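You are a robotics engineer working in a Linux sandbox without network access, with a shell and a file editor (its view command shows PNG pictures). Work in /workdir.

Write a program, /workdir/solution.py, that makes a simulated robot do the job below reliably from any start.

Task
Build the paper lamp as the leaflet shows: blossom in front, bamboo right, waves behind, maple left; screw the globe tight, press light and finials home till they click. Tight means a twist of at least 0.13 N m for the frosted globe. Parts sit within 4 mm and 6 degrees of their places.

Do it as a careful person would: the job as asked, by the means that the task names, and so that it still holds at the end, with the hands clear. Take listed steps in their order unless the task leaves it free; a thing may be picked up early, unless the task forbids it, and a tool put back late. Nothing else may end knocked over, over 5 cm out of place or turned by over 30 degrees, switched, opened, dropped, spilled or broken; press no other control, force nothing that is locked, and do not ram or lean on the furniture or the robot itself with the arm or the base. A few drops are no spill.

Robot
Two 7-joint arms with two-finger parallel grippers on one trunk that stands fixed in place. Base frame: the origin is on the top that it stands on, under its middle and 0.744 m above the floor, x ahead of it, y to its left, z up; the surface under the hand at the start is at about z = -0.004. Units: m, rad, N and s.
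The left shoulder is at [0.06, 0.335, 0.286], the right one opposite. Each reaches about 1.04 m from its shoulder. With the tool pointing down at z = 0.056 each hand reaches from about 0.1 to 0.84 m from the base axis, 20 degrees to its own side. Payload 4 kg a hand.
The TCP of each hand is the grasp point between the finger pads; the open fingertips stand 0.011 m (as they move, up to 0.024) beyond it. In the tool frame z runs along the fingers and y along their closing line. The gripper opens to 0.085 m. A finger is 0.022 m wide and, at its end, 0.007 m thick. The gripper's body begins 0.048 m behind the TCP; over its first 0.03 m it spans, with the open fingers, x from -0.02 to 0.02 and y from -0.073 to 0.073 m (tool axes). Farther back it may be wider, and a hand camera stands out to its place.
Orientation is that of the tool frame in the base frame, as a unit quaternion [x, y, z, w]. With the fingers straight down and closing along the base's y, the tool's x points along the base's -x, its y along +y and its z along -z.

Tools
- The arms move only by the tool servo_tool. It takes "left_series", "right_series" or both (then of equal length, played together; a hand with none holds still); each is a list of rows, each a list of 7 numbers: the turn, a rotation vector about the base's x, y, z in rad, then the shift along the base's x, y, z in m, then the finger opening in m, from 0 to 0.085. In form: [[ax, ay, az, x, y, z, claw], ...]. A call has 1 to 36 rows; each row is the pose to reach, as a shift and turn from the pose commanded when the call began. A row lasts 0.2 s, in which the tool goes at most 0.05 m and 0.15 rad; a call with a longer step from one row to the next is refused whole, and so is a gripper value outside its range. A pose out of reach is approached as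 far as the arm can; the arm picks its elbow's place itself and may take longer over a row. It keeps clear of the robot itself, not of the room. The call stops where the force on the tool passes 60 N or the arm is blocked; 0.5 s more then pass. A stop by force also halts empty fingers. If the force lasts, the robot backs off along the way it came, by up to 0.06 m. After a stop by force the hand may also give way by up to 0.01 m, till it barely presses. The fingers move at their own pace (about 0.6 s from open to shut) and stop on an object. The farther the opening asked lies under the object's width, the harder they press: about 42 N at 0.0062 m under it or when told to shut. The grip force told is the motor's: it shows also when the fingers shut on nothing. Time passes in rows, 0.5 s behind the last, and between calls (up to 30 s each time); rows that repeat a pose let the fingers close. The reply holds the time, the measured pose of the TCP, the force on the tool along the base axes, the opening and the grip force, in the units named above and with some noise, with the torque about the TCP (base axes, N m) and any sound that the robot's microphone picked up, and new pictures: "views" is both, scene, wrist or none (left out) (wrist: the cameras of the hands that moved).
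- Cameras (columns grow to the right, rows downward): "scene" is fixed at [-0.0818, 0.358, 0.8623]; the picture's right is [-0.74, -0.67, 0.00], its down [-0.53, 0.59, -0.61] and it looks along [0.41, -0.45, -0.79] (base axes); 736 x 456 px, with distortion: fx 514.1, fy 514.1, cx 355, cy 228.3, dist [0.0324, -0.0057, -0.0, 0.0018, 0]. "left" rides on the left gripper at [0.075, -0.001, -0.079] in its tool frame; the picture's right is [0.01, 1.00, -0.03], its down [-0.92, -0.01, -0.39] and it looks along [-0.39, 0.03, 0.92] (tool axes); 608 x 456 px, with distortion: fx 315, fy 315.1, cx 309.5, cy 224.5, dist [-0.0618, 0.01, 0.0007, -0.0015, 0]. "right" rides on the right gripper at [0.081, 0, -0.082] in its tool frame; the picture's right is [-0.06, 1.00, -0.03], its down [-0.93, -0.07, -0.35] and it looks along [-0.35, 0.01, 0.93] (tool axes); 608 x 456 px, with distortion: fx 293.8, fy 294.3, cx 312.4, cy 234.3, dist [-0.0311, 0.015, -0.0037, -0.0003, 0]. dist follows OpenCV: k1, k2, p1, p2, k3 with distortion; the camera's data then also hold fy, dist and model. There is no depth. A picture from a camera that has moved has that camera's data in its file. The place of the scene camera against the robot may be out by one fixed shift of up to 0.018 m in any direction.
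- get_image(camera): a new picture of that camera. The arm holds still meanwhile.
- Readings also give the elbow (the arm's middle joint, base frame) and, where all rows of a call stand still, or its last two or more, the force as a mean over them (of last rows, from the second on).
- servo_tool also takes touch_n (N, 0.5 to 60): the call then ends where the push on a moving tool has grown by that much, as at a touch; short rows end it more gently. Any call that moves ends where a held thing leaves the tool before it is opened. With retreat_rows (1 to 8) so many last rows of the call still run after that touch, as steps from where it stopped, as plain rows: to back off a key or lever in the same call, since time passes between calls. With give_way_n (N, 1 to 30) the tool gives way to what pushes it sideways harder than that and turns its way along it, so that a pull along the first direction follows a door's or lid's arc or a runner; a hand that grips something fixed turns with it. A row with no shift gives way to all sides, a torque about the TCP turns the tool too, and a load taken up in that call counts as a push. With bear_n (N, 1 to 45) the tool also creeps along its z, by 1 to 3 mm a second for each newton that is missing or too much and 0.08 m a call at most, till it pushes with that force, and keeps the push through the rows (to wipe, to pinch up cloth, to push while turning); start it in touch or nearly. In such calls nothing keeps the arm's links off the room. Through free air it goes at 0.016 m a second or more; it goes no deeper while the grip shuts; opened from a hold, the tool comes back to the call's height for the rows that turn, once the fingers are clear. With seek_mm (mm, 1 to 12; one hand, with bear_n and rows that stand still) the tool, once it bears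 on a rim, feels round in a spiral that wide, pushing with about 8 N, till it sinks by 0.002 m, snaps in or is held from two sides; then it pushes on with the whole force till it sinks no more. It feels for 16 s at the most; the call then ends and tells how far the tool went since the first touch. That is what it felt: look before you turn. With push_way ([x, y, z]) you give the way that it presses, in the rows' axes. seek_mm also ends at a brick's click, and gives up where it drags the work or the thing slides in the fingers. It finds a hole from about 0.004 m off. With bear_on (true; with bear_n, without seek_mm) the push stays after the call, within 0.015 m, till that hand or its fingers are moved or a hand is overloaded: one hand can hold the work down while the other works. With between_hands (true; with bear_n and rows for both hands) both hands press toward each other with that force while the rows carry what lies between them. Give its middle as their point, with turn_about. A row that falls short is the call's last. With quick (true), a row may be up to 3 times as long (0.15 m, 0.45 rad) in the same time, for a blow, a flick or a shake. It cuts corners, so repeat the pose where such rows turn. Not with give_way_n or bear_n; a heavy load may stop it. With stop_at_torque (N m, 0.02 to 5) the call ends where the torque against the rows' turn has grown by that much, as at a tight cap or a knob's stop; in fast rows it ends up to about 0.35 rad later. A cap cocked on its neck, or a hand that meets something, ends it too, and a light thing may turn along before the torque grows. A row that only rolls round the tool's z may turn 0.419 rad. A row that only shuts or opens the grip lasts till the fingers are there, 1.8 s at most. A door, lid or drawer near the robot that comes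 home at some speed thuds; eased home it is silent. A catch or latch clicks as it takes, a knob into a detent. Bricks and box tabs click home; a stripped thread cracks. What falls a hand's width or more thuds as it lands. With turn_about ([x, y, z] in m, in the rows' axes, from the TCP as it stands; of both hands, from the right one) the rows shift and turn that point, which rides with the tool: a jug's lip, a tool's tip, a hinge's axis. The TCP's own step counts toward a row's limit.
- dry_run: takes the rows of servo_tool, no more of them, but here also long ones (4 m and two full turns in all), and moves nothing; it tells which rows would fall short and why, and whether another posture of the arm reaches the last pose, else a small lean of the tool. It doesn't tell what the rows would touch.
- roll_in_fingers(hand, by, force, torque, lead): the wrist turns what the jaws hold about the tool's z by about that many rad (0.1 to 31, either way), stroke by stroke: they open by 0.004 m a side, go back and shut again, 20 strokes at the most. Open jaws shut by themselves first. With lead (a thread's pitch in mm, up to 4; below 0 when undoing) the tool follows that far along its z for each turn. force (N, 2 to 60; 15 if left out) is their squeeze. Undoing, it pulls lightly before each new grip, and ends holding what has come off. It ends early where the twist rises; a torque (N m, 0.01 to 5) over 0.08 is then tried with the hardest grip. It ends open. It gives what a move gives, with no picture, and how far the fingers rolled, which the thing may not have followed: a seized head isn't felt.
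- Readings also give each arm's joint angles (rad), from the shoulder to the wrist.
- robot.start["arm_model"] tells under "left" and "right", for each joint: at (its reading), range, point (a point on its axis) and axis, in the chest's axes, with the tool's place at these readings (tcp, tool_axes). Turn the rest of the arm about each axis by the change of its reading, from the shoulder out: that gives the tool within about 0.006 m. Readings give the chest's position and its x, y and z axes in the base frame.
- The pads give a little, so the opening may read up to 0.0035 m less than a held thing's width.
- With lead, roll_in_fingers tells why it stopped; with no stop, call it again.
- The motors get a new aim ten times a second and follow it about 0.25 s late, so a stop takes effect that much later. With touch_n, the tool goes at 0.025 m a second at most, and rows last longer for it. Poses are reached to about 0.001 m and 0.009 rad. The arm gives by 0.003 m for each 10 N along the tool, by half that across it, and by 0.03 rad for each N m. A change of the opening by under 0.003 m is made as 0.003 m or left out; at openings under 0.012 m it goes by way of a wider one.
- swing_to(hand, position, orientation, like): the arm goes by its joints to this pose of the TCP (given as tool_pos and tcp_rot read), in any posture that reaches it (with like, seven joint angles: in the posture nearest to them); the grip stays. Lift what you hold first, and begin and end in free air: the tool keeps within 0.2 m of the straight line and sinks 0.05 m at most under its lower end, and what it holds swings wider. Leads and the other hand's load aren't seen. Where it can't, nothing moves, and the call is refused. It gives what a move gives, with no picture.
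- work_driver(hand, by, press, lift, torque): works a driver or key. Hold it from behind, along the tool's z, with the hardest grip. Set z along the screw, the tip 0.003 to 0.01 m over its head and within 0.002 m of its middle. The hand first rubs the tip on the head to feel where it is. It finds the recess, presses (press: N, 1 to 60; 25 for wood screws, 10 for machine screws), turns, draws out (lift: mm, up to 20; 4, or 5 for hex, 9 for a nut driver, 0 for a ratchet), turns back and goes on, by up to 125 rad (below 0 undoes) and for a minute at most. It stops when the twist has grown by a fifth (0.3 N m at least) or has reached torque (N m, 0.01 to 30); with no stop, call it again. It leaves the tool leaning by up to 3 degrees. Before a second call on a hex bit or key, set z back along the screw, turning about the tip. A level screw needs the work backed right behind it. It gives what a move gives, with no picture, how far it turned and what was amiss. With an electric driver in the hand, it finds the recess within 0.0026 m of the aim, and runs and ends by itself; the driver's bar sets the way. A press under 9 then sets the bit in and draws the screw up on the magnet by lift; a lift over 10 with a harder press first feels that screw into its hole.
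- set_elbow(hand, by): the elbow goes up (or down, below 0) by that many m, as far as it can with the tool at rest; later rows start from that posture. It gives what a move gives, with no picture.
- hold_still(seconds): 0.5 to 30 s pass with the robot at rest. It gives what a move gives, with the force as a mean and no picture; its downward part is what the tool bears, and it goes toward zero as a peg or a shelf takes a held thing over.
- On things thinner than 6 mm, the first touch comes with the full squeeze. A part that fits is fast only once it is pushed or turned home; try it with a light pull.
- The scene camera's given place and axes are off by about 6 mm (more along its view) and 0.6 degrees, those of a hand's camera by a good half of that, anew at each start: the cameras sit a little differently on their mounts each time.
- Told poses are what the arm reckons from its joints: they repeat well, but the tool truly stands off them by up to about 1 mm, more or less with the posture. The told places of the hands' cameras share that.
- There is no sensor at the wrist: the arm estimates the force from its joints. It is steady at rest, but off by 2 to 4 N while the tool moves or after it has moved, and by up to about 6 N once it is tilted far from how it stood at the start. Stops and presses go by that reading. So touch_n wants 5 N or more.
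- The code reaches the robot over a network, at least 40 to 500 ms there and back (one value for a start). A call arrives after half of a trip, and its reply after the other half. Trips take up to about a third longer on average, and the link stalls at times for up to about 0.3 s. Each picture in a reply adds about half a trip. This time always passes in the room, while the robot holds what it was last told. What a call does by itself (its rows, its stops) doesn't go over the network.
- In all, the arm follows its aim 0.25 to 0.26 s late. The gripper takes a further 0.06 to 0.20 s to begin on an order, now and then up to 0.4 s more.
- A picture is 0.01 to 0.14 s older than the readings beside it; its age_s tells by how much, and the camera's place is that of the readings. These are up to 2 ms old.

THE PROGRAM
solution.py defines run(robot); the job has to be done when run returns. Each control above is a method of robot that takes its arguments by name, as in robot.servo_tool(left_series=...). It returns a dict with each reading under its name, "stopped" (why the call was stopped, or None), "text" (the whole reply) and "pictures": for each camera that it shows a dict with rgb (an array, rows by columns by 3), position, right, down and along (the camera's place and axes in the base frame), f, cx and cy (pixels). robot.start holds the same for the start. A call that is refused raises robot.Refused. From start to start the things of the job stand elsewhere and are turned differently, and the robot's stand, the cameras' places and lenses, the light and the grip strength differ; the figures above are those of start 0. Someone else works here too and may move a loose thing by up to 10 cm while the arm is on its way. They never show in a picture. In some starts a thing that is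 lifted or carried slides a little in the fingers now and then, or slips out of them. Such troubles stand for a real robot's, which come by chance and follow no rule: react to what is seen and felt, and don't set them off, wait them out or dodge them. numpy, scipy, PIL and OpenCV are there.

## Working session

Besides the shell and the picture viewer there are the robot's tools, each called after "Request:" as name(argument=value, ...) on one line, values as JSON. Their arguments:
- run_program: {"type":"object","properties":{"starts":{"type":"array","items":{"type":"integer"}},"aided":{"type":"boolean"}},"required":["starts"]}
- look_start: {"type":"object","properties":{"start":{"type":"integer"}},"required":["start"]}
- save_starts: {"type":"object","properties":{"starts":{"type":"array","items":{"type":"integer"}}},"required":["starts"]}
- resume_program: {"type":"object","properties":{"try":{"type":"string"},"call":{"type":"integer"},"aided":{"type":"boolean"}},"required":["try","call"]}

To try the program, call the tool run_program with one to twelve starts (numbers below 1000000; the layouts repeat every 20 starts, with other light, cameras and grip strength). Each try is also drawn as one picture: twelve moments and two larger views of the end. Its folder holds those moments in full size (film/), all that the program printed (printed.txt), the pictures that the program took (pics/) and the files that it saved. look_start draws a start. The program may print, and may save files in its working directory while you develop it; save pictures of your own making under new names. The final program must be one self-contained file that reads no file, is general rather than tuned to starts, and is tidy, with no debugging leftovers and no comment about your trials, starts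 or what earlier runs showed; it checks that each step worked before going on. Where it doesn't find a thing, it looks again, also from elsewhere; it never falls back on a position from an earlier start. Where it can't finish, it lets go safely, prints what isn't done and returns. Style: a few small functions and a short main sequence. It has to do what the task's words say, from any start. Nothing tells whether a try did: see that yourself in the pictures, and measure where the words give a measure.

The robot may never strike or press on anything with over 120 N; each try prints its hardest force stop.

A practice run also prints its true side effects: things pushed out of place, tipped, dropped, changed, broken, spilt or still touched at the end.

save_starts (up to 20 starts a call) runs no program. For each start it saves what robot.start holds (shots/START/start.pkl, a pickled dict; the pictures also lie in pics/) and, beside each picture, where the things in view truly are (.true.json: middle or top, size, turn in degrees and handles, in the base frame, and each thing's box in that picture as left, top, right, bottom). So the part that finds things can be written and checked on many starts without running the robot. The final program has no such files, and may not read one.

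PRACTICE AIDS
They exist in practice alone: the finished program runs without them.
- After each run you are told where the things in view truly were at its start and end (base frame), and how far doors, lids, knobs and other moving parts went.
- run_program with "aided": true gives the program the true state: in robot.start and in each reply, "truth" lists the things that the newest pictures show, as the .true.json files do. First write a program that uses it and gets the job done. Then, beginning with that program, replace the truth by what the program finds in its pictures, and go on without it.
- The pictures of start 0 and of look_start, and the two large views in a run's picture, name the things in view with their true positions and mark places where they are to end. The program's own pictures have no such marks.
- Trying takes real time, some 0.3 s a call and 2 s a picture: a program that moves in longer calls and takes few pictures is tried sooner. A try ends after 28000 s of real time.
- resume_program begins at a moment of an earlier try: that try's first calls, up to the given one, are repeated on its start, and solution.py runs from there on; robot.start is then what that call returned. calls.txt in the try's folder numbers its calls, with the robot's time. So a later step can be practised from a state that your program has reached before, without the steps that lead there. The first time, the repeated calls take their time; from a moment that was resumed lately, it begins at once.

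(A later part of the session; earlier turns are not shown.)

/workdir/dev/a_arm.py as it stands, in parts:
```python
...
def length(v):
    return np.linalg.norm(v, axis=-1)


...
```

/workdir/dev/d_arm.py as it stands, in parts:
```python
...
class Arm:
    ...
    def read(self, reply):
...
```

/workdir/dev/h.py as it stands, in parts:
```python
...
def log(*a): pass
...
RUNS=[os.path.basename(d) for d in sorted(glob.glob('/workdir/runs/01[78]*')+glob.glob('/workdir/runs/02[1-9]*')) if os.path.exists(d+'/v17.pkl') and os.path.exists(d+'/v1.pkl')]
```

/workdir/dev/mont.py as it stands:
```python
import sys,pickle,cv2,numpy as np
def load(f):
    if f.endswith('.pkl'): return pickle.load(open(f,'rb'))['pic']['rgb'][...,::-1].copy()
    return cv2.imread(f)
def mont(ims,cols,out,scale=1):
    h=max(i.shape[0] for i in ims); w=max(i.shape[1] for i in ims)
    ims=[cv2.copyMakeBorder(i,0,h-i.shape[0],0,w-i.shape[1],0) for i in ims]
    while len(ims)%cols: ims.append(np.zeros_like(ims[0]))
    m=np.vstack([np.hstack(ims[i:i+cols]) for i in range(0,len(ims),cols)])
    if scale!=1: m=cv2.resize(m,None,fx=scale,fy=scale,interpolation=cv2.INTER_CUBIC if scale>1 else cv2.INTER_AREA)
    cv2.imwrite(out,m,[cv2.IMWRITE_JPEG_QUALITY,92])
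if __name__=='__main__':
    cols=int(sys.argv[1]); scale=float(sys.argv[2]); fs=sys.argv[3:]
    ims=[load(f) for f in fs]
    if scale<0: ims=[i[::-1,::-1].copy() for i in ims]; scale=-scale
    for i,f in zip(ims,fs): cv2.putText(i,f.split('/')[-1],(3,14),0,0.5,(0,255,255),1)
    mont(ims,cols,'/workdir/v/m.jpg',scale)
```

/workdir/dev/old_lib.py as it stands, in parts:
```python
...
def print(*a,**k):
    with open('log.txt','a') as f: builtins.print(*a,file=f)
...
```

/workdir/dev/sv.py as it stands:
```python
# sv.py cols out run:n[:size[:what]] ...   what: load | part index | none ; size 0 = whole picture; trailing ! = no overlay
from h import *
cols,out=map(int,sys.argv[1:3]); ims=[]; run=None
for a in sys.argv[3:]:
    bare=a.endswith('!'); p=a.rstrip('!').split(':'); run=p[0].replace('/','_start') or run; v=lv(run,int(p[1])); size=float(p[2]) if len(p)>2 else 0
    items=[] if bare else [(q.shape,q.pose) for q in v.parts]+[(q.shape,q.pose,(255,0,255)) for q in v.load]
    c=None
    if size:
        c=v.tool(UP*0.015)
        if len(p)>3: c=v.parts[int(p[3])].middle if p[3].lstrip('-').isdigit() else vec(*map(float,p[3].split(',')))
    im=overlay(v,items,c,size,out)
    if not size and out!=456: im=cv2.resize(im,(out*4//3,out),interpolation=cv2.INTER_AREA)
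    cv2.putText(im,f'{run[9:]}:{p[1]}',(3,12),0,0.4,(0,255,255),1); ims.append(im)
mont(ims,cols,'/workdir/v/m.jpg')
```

```bash
cd /workdir; for s in 215 216 218; do echo == $s; dev/lg 021/$s | awk "/STEP \('frame'/,0" | grep -E 'pin|base|RETRY|went|lower' | cut -c1-100 | sed 's/  */ /g' | head -45 | paste - - - ; done
```

```text
== 215
1069 #130 base .369 [-.6 -1.3 .0] err[-1.7 -.1 .6]	1070 #131 base .350 [.425 .278 .006] err[-1.3 .2 .6]	1070 #131 pin 0 .416 [-.665 -.609 -.012]
1070 #131 pin 1 .531 [.333 -.648 -.008]	1070 #131 pin 2 .241 [-.021 .533 -.004]	1070 #131 pin 3 .154 [.469 -.246 -.011]
1076 #131 lower [.4 .2 3.8]	1082 #133 base .294 [-.092 .367 .036] err[-1.4 .6 .7]	1111 #137 base .220 [.128 -.189 .001] err[-1.2 .4 .7]
1113 #138 base .233 [.086 -.234 .006] err[-1.3 .3 .7]	1113 #138 pin 0 .278 [4.4 1.7 -.1]	1134 #138 > l [.418 -.171 .194] F [.0 -.8 8.7] went: [-.0001, -.001, .0]
1150 #138 > l [.424 -.171 .194] F [-.2 2.8 8.6] went: [.0058, -.0005, .0001]	1150 #138 RETRY the finial did not go in	1153 #139 base .227 [.654 -.492 .004] err[-.7 .1 .7]
1155 #140 base .243 [.7 -.6 .0] err[-.646 -.031 .665]	1155 #140 pin 0 .199 [.9 .1 -.0]	1160 #140 lower [.8 -1.3 1.3]
1168 #142 base .257 [.633 -.095 -.005] err[-.7 .5 .7]	1188 #146 base .287 [-.526 .105 .012] err[-1.3 .6 .7]	1189 #147 base .302 [.177 .073 .020] err[-1.1 .6 .7]
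1189 #147 pin 1 .276 [4.4 -.7 -.0]	1210 #147 > l [.442 -.078 .194] F [1.5 -1.2 8.4] went: [.0011, -.0007, .0]	1227 #147 > l [.442 -.072 .194] F [.6 -.8 9.0] went: [.0006, .0058, .0]
1227 #147 RETRY the finial did not go in	1230 #148 base .293 [-.2 -.7 .0] err[-1.3 -.1 .7]	1231 #149 base .302 [.433 .099 .003] err[-.9 .0 .7]
1231 #149 pin 1 .289 [4.8 -.6 -.1]	1252 #149 > l [.442 -.078 .194] F [1.3 .2 8.4] went: [.0006, -.0003, -.0001]	1269 #149 > l [.442 -.072 .194] F [.4 .6 8.9] went: [.0004, .0058, .0001]
1269 #149 RETRY the finial did not go in	1272 #150 base .288 [-.054 .298 -.001] err[-1.0 .3 .7]	1273 #151 base .300 [.157 .060 -.003] err[-.8 .4 .7]
1273 #151 pin 1 .286 [4.6 1.2 -.1]	1294 #151 > l [.442 -.075 .194] F [.9 -1.8 8.0] went: [.0009, .0004, .0]	1311 #151 > l [.442 -.070 .194] F [1.0 -2.7 9.8] went: [.0004, .0056, .0001]
1311 #151 RETRY the finial did not go in	1313 #152 base .290 [-.061 .031 .006] err[-.9 .4 .7]	1315 #153 base .302 [.303 .047 .007] err[-.6 .4 .7]
1315 #153 pin 1 .288 [4.2 .8 -.0]	1336 #153 > l [.443 -.077 .194] F [-.2 -.7 8.3] went: [.0014, -.0007, .0]	1353 #153 > l [.443 -.072 .194] F [1.3 -1.4 7.1] went: [.0006, .0053, .0]
1353 #153 RETRY the finial did not go in	1412 #158 base .284 [.459 .475 .012] err[-.1 .9 .7]	1413 #159 base .300 [-.1 -1.0 -.0] err[-.2 -.1 .7]
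== 216
1189 #133 base .303 [-.5 1.3 .0] err[-.060 .034 -.146]	1191 #134 base .272 [-.307 -.090 .001] err[-.367 -.057 -.146]	1191 #134 pin 0 .285 [-.077 -.560 -.001]
1191 #134 pin 1 .293 [.7 -.1 .0]	1191 #134 pin 2 .249 [.537 .105 -.014]	1191 #134 pin 3 .250 [1.2 .3 -.0]
1198 #134 lower [.1 -1.5 4.8]	1205 #136 base .209 [1.1 -1.4 .0] err[.7 -1.4 -.1]	1232 #140 base .198 [-.4 -1.7 .0] err[-.8 -1.8 -.1]
1234 #141 base .201 [.3 -1.2 .0] err[-.1 -1.2 -.1]	1234 #141 pin 0 .215 [3.7 1.8 -.1]	1256 #141 > l [.342 -.114 .216] F [-.4 -.1 6.1] went: [.0008, .0001, .0]
1273 #141 > l [.342 -.108 .216] F [-1.7 -.4 6.3] went: [.0006, .0059, .0001]	1273 #141 RETRY the finial did not go in	1276 #142 base .195 [-.529 -.534 .021] err[-.9 -.6 -.1]
1279 #143 base .202 [-.083 -.203 .010] err[-.450 -.259 -.136]	1279 #143 pin 0 .215 [-.109 .024 -.018]	1285 #143 lower [.3 -1.9 1.5]
1298 #145 base .210 [-.325 .031 .054] err[-.692 -.025 -.092]	1320 #149 base .267 [-.158 -.091 .006] err[-.524 -.147 -.140]	1322 #150 base .274 [.137 -.082 .013] err[-.387 -.229 -.127]
1322 #150 pin 1 .183 [.5 .8 -.0]	1329 #150 lower [1.1 -1.1 .6]	1341 #152 base .270 [-.9 -.4 .0] err[-1.3 -.6 -.1]
1380 #156 base .227 [.642 .543 .015] err[-.635 -.101 -.064]	1382 #157 base .187 [.6 .7 -.0] err[-.665 .065 -.092]	1382 #157 pin 2 .250 [1.2 .3 -.1]
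1388 #157 lower [.6 -1.6 2.1]	1401 #159 base .171 [.7 .7 .0] err[-.577 .041 -.059]	1457 #163 base .236 [1.2 -.0 .0] err[-.046 -.651 -.045]
1460 #164 base .220 [1.3 -.4 .1] err[.0 -1.0 -.0]	1460 #164 pin 3 .262 [1.8 .3 -.1]	1466 #164 lower [.5 .8 1.8]
1476 #166 base .200 [1.6 -1.1 .1] err[.3 -1.7 -.0]		
== 218
1021 #130 base .435 [.640 -.158 -.000] err[.607 .345 -.005]	1023 #131 base .395 [-.077 .199 .003] err[.530 .544 -.002]	1023 #131 pin 0 .416 [-.186 -.431 -.010]
1023 #131 pin 1 .492 [-.449 .142 -.002]	1023 #131 pin 2 .255 [.414 -.242 -.006]	1023 #131 pin 3 .351 [.523 .095 -.012]
1028 #131 lower [-.0 -1.0 2.3]	1033 #133 base .346 [.097 -.376 .022] err[.627 .167 .020]	1055 #137 base .286 [-1.0 -.3 .0] err[-.365 -.103 .034]
1056 #138 base .323 [.321 .060 .037] err[-.044 -.043 .071]	1056 #138 pin 0 .302 [.002 .556 .012]	1061 #138 lower [1.3 -2.1 2.3]
1069 #140 base .350 [.055 .471 .027] err[.012 .428 .099]	1110 #144 base .352 [.7 .7 -.0] err[.7 1.1 .1]	1111 #145 base .368 [-.383 -.081 .024] err[.3 1.1 .1]
1111 #145 pin 1 .266 [3.6 2.6 -.1]	1132 #145 > r [.378 -.012 .209] F [-.4 .1 8.0] went: [.0012, -.0002, .0]	1149 #145 > r [.378 -.006 .209] F [-.3 -.7 8.4] went: [.0002, .0058, .0]
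1149 #145 RETRY the finial did not go in	1151 #146 base .359 [.507 -.286 -.002] err[.8 .8 .1]	1153 #147 base .376 [-.197 .077 .024] err[.6 .8 .1]
1153 #147 pin 1 .217 [4.1 .9 -.0]	1174 #147 > r [.379 -.014 .209] F [.9 .2 7.0] went: [.0012, .0001, .0]	1190 #147 > r [.379 -.008 .209] F [.4 -3.4 8.1] went: [.0, .0059, .0]
1190 #147 RETRY the finial did not go in	1193 #148 base .353 [.334 .011 .015] err[.9 .9 .2]	1194 #149 base .363 [-.216 .053 .030] err[.7 .9 .2]
1194 #149 pin 1 .202 [3.5 2.2 -.1]	1215 #149 > r [.378 -.013 .209] F [.1 .8 8.2] went: [.0011, -.0001, .0]	1232 #149 > r [.377 -.006 .209] F [-.4 -2.0 8.3] went: [-.0003, .006, .0]
1232 #149 RETRY the finial did not go in	1234 #150 base .351 [.164 .024 .019] err[.9 .9 .2]	1236 #151 base .372 [-.057 .003 .027] err[.8 .9 .2]
1236 #151 pin 1 .183 [3.7 1.6 -.1]	1241 #151 lower [1.2 1.3 .3]	1249 #153 base .330 [-.7 -.8 -.0] err[.104 .172 .179]
1301 #157 base .395 [-.2 -1.0 -.0] err[-.1 -.8 .2]	1302 #158 base .409 [.254 .177 -.027] err[.193 -.601 .130]	1302 #158 pin 2 .268 [-.246 .319 .044]
1307 #158 lower [.7 -.4 1.0]	1312 #160 base .428 [.475 .475 -.031] err[.668 -.127 .099]	1333 #164 base .412 [-.9 -.3 -.1] err[-.262 -.466 .045]
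1334 #165 base .350 [.201 -.005 -.053] err[-.060 -.471 -.008]	1334 #165 pin 3 .303 [.615 .573 .020]	1339 #165 lower [.6 -.8 1.9]
```

```bash
cd /workdir; for s in 206 212 213 214 215 216 217 218; do echo == $s; dev/lg 021/$s 'RETRY|MISHAP' | grep -v finial | cut -c1-90 | head -8; done; dev/lg 021/206 | grep -B9 'RETRY the panel' | cut -c1-130 | grep -v 'swing\|refit'; dev/lg 021/217 | grep -B8 -A8 'RETRY the panel' | cut -c1-130| grep -v 'swing\|refit'
```

```text
== 206
1076 #124 RETRY the panel did not bear where it should
1086 #126 RETRY the panel caught on a post
1096 #128 RETRY the panel caught on a post
== 212
== 213
1356 #155 MISHAP the right hand did not get where it should
1359 #156 MISHAP the right hand did not get where it should
1363 #157 MISHAP the right hand did not get where it should
1366 #158 MISHAP the right hand did not get where it should
1370 #159 MISHAP the right hand did not get where it should
1373 #160 MISHAP the right hand did not get where it should
== 214
108 #19 MISHAP the light was not where it had been
1193 #162 MISHAP the right hand did not get where it should
1196 #163 MISHAP the right hand did not get where it should
1198 #164 MISHAP the right hand did not get where it should
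1201 #165 MISHAP the right hand did not get where it should
1204 #166 MISHAP the right hand did not get where it should
1206 #167 MISHAP the right hand did not get where it should
== 215
== 216
135 #19 MISHAP the light was not where it had been
== 217
995 #111 RETRY the panel caught on a post
== 218
1061 #123   base .345 [.9 1.0 .0] err[-.4 .9 -.0]
1063 #124   base .378 [-.180 -.007 .008] err[-.6 .9 -.0]
1063 #124   load panel [-.001 .000 .500] err[-.320 -.241 .101]
1063 #124   pin 1 0 [.000 .000 .000]
1063 #124   pin 0 .122 [.9 -4.8 -.0]
1071 #124   board None [-.9 1.0 -20.7]
1075 #124   board .101 [.8 .5 -95.2]
1076 #124    > r [.334 .006 .168] F [-1.9 .0 3.0] TOUCH
1076 #124   lower [.3 .1 4.1]
1076 #124 RETRY the panel did not bear where it should
1079 #125   base .327 [.289 -.478 .002] err[-.301 .431 -.026]
1081 #126   base .376 [-.250 .249 .005] err[-.551 .680 -.021]
1081 #126   load panel [.5 .0 3.5] err[-.4 .3 3.4]
1081 #126   pin 1 0 [.000 .000 .000]
1081 #126   pin 0 .138 [2.8 -4.0 -.0]
1086 #126    > r [.334 .002 .266] F [-.400 -.400 .100] TOUCH
1086 #126   board TOUCH
1086 #126 RETRY the panel caught on a post
1089 #127   base .342 [.158 -.043 .003] err[-.393 .637 -.018]
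1091 #128   base .378 [-.221 .101 .003] err[-.6 .7 -.0]
1091 #128   load panel [.000 .000 .000] err[-.7 .2 .1]
1091 #128   pin 1 0 [.000 .000 .000]
1091 #128   pin 0 .166 [3.3 -3.5 -.0]
1096 #128    > r [.334 .003 .266] F [-.3 .8 -1.6] TOUCH
1096 #128   board TOUCH
1096 #128 RETRY the panel caught on a post
988 #110   base .460 [-.066 .439 .003] err[-1.2 -.1 .1]
990 #111   base .450 [.183 .172 .010] err[-1.1 .1 .1]
990 #111   load panel [-.5 .0 1.0] err[.1 .1 1.3]
990 #111   pin 2 .168 [-.180 -.471 -.007]
990 #111   pin 3 .081 [.7 .3 .0]
995 #111    > r [.251 -.100 .256] F [-1.6 -.7 .1] TOUCH
995 #111   board TOUCH
995 #111 RETRY the panel caught on a post
997 #112   base .477 [.200 -.213 .009] err[-.9 -.1 .1]
999 #113   base .456 [-.005 -.003 .014] err[-.9 -.1 .1]
999 #113   load panel [-.5 .0 1.0] err[.3 -.8 1.6]
999 #113   pin 2 .154 [3.5 -3.4 -.0]
999 #113   pin 3 .102 [1.1 .4 .0]
1007 #113   board None [.2 -.5 -20.3]
1011 #113   board .098 [-.1 .5 -95.6]
1012 #113    > r [.249 -.094 .161] F [.3 -1.5 1.6] TOUCH
```

```bash
cd /workdir/dev; grep -h 'lower' ../runs/021*/log.txt -B4 | grep -A2 'board 0' | grep lower | awk '{print $NF}' | tr -d ']' | sort -n | tr '\n' ' '; echo; grep -h '>.*stopped in row' ../runs/021_start206/log.txt | grep '#12[68]' | cut -c1-90;  grep -h '>.*stopped in row' ../runs/021_start217/log.txt | grep '#111' | cut -c1-90; python3 sv.py 2 456 021/206:125 021/206:126 021/217:110 021/217:111
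```

```text
-0.6 -0.5 -0.403 -0.3 -0.2 -0.131 -0.1 0.0 0.0 0.1 0.1 0.1 0.146 0.156 0.2 0.2 0.248 0.276 0.3 0.3 0.3 0.4 0.4 0.4 0.5 0.5 0.5 0.6 0.6 0.7 0.7 1.0 4.1 
1086 #126    > r [0.334 0.002 0.266] F [-0.400 -0.400 0.100] stopped in row 15 (right hand
1096 #128    > r [0.334 0.003 0.266] F [-0.3 0.8 -1.6] stopped in row 16 (right hand): the
995 #111    > r [0.251 -0.100 0.256] F [-1.6 -0.7 0.1] stopped in row 14 (right hand): the
```

View /workdir/v/m.jpg

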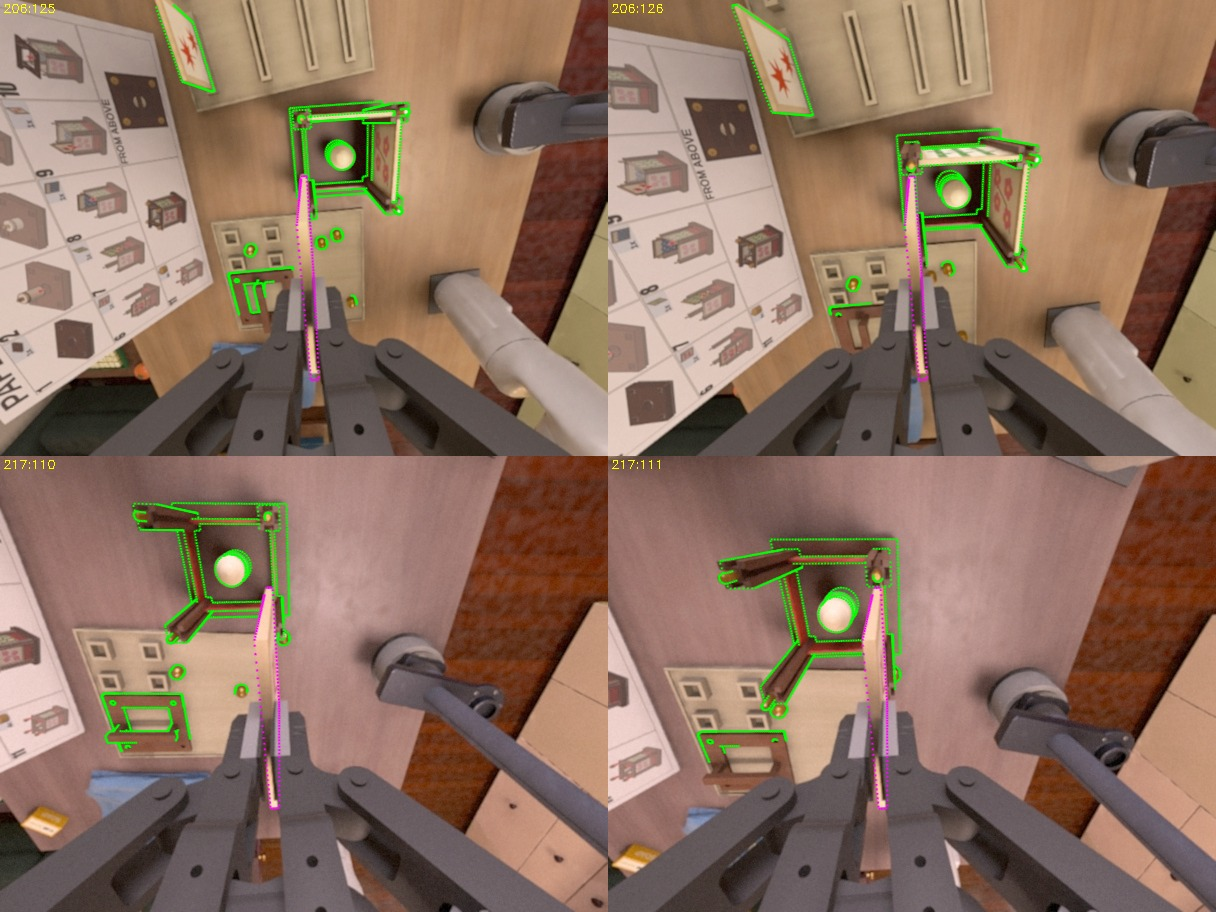

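```bash
cd /workdir/dev; cat > t_tmp.py <<'E'
from h import *
import re
rows=[]
for run in [r for r in RUNS if r[:3] in('021','018')]:
    L=open(f'../runs/{run}/log.txt').read()
    for m in re.finditer(r'#(\d+)   pin (\d) (\S+) \[(\S+) (\S+)',L):
        n=int(m[1]); d=pickle.load(open(f'../runs/{run}/v{n}.pkl','rb')); d2=pickle.load(open(f'../runs/{run}/v{n-1}.pkl','rb'))
        post=[p for p in d['parts'] if p[0]=='post'][int(m[2])]; T=[t for t in d['truth']+d2['truth'] if 'post' in t['name'] and length(post[1][:2]-t['centre'][:2])<0.02]
        if T: rows.append((d['load'][0],float(m[3]),float(m[4]),float(m[5]),*((T[0]['centre'][:2]-post[1][:2])*1000),T[0]['tilt']))
for k in('slat','panel','frame','finial'):
    A=np.array([r[1:] for r in rows if r[0]==k]); print(k,len(A),'tilts',np.bincount(A[:,5].astype(int)),'true off pct50/90/max',np.percentile(length(A[:,3:5]),[50,90,100]))
    for lo,hi in((.01,.2),(.2,.3),(.3,1)):
        S=A[(A[:,0]>=lo)&(A[:,0]<hi)]
        if len(S): print('   ',lo,len(S),'fit off',np.percentile(length(S[:,1:3]),[50,90,100]),'resid',np.percentile(length(S[:,1:3]-S[:,3:5]),[50,90,100]),'nominal',np.percentile(length(S[:,3:5]),[50,90,100]))
    print(A[A[:,5]>0][:8])
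E
python3 t_tmp.py
```

```text
slat 84 tilts [84] true off pct50/90/max [0.74 1.25 2.07]
    0.01 22 fit off [0.47 0.95 1.22] resid [0.89 1.92 2.52] nominal [0.5  1.36 2.07]
    0.2 28 fit off [0.51 0.87 1.12] resid [0.67 1.18 1.44] nominal [0.76 1.21 1.5 ]
    0.3 23 fit off [0.62 0.95 1.39] resid [0.63 1.16 1.61] nominal [0.82 1.13 1.39]
[]
panel 88 tilts [87  1] true off pct50/90/max [0.77 1.48 2.17]
    0.01 48 fit off [0.87 4.83 5.24] resid [1.2  5.   6.35] nominal [0.72 1.47 2.17]
    0.2 22 fit off [0.6  1.05 1.12] resid [0.73 1.33 1.9 ] nominal [0.92 1.46 1.73]
    0.3 3 fit off [0.38 0.48 0.5 ] resid [0.7  0.82 0.85] nominal [0.35 0.83 0.94]
[[ 0.12 -0.1  -1.3   0.05 -0.1   1.  ]]
frame 72 tilts [71  1] true off pct50/90/max [0.88 1.74 2.44]
    0.01 12 fit off [0.61 1.1  1.21] resid [0.87 1.19 1.36] nominal [0.87 1.09 1.39]
    0.2 24 fit off [0.83 2.55 3.16] resid [0.93 2.65 3.51] nominal [0.86 1.42 1.75]
    0.3 36 fit off [0.96 1.77 2.58] resid [0.67 1.26 2.2 ] nominal [0.93 1.87 2.44]
[[ 0.27 -3.    1.   -0.95 -0.11  1.  ]]
finial 48 tilts [48] true off pct50/90/max [0.9  1.87 2.43]
    0.01 7 fit off [0.94 3.98 4.03] resid [1.34 4.06 4.58] nominal [1.33 2.09 2.43]
    0.2 28 fit off [1.81 4.71 4.84] resid [1.76 4.98 5.95] nominal [0.95 1.78 2.06]
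    0.3 13 fit off [0.84 1.27 1.32] resid [0.65 1.22 1.56] nominal [0.56 0.99 2.07]
[]
```

```bash
cd /workdir
for k in light globe post slat panel frame finial; do echo -n "$k: "; grep -h "BUILT $k" runs/021*/log.txt runs/018*/log.txt | tr -d '[]' | awk '{m=$6; if($7>m)m=$7; if($8>m)m=$8; printf "%.2f/%.2f\n",$5,m}' | sort -n | head -14 | tr '\n' ' '; echo; done; grep -h "BUILT slat" runs/021*/log.txt runs/018*/log.txt | grep -o 'err\[.*\]' | tr -d ']' | awk '{print $3}' | sort -n | sed -n '1,3p;$p'; grep -h 'call' runs/021_start212/log.txt | awk '{printf "%s:%s ", $4,$1}'
```

```text
light: 0.50/0.38 0.50/0.46 0.51/0.37 0.52/0.47 0.52/0.48 0.53/0.41 0.53/0.43 0.53/0.44 0.53/0.46 0.54/0.43 0.54/0.46 0.55/0.46 0.55/0.47 0.55/0.48 
globe: 0.49/0.43 0.49/0.46 0.50/0.45 0.52/0.47 0.52/0.50 0.54/0.51 0.55/0.52 0.56/0.54 0.57/0.48 0.57/0.53 0.58/0.50 0.59/0.53 0.60/0.51 0.60/0.54 
post: 0.19/0.20 0.29/0.29 0.30/0.30 0.30/0.30 0.31/0.27 0.32/0.31 0.32/0.33 0.33/0.32 0.34/0.33 0.35/0.34 0.35/0.35 0.35/0.35 0.35/0.35 0.35/0.36 
slat: 0.19/0.19 0.20/0.18 0.20/0.19 0.20/0.21 0.20/0.21 0.22/0.21 0.25/0.23 0.28/0.24 0.30/0.22 0.31/0.24 0.32/0.22 0.33/0.21 0.33/0.25 0.34/0.21 
panel: 0.32/0.22 0.35/0.27 0.36/0.24 0.36/0.28 0.38/0.26 0.38/0.34 0.39/0.28 0.39/0.31 0.40/0.26 0.40/0.27 0.40/0.28 0.40/0.28 0.40/0.29 0.40/0.30 
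frame: 0.20/0.18 0.26/0.18 0.27/0.17 0.29/0.29 0.33/0.22 0.33/0.28 0.35/0.27 0.36/0.27 0.40/0.35 0.41/0.41 
finial: 0.23/0.16 0.26/0.18 0.27/0.16 0.28/0.13 0.28/0.17 0.29/0.17 0.30/0.16 0.32/0.18 0.32/0.19 0.32/0.19 0.33/0.23 0.33/0.27 0.34/0.16 0.34/0.17 
-0.333
-0.318
-0.3
1.2
19:111 18:183 17:332 16:416 15:490 14:565 13:640 12:699 11:765 10:829 9:952 8:1013 7:1069 6:1125 5:1180 4:1232 3:1277 2:1345 1:1453 
```

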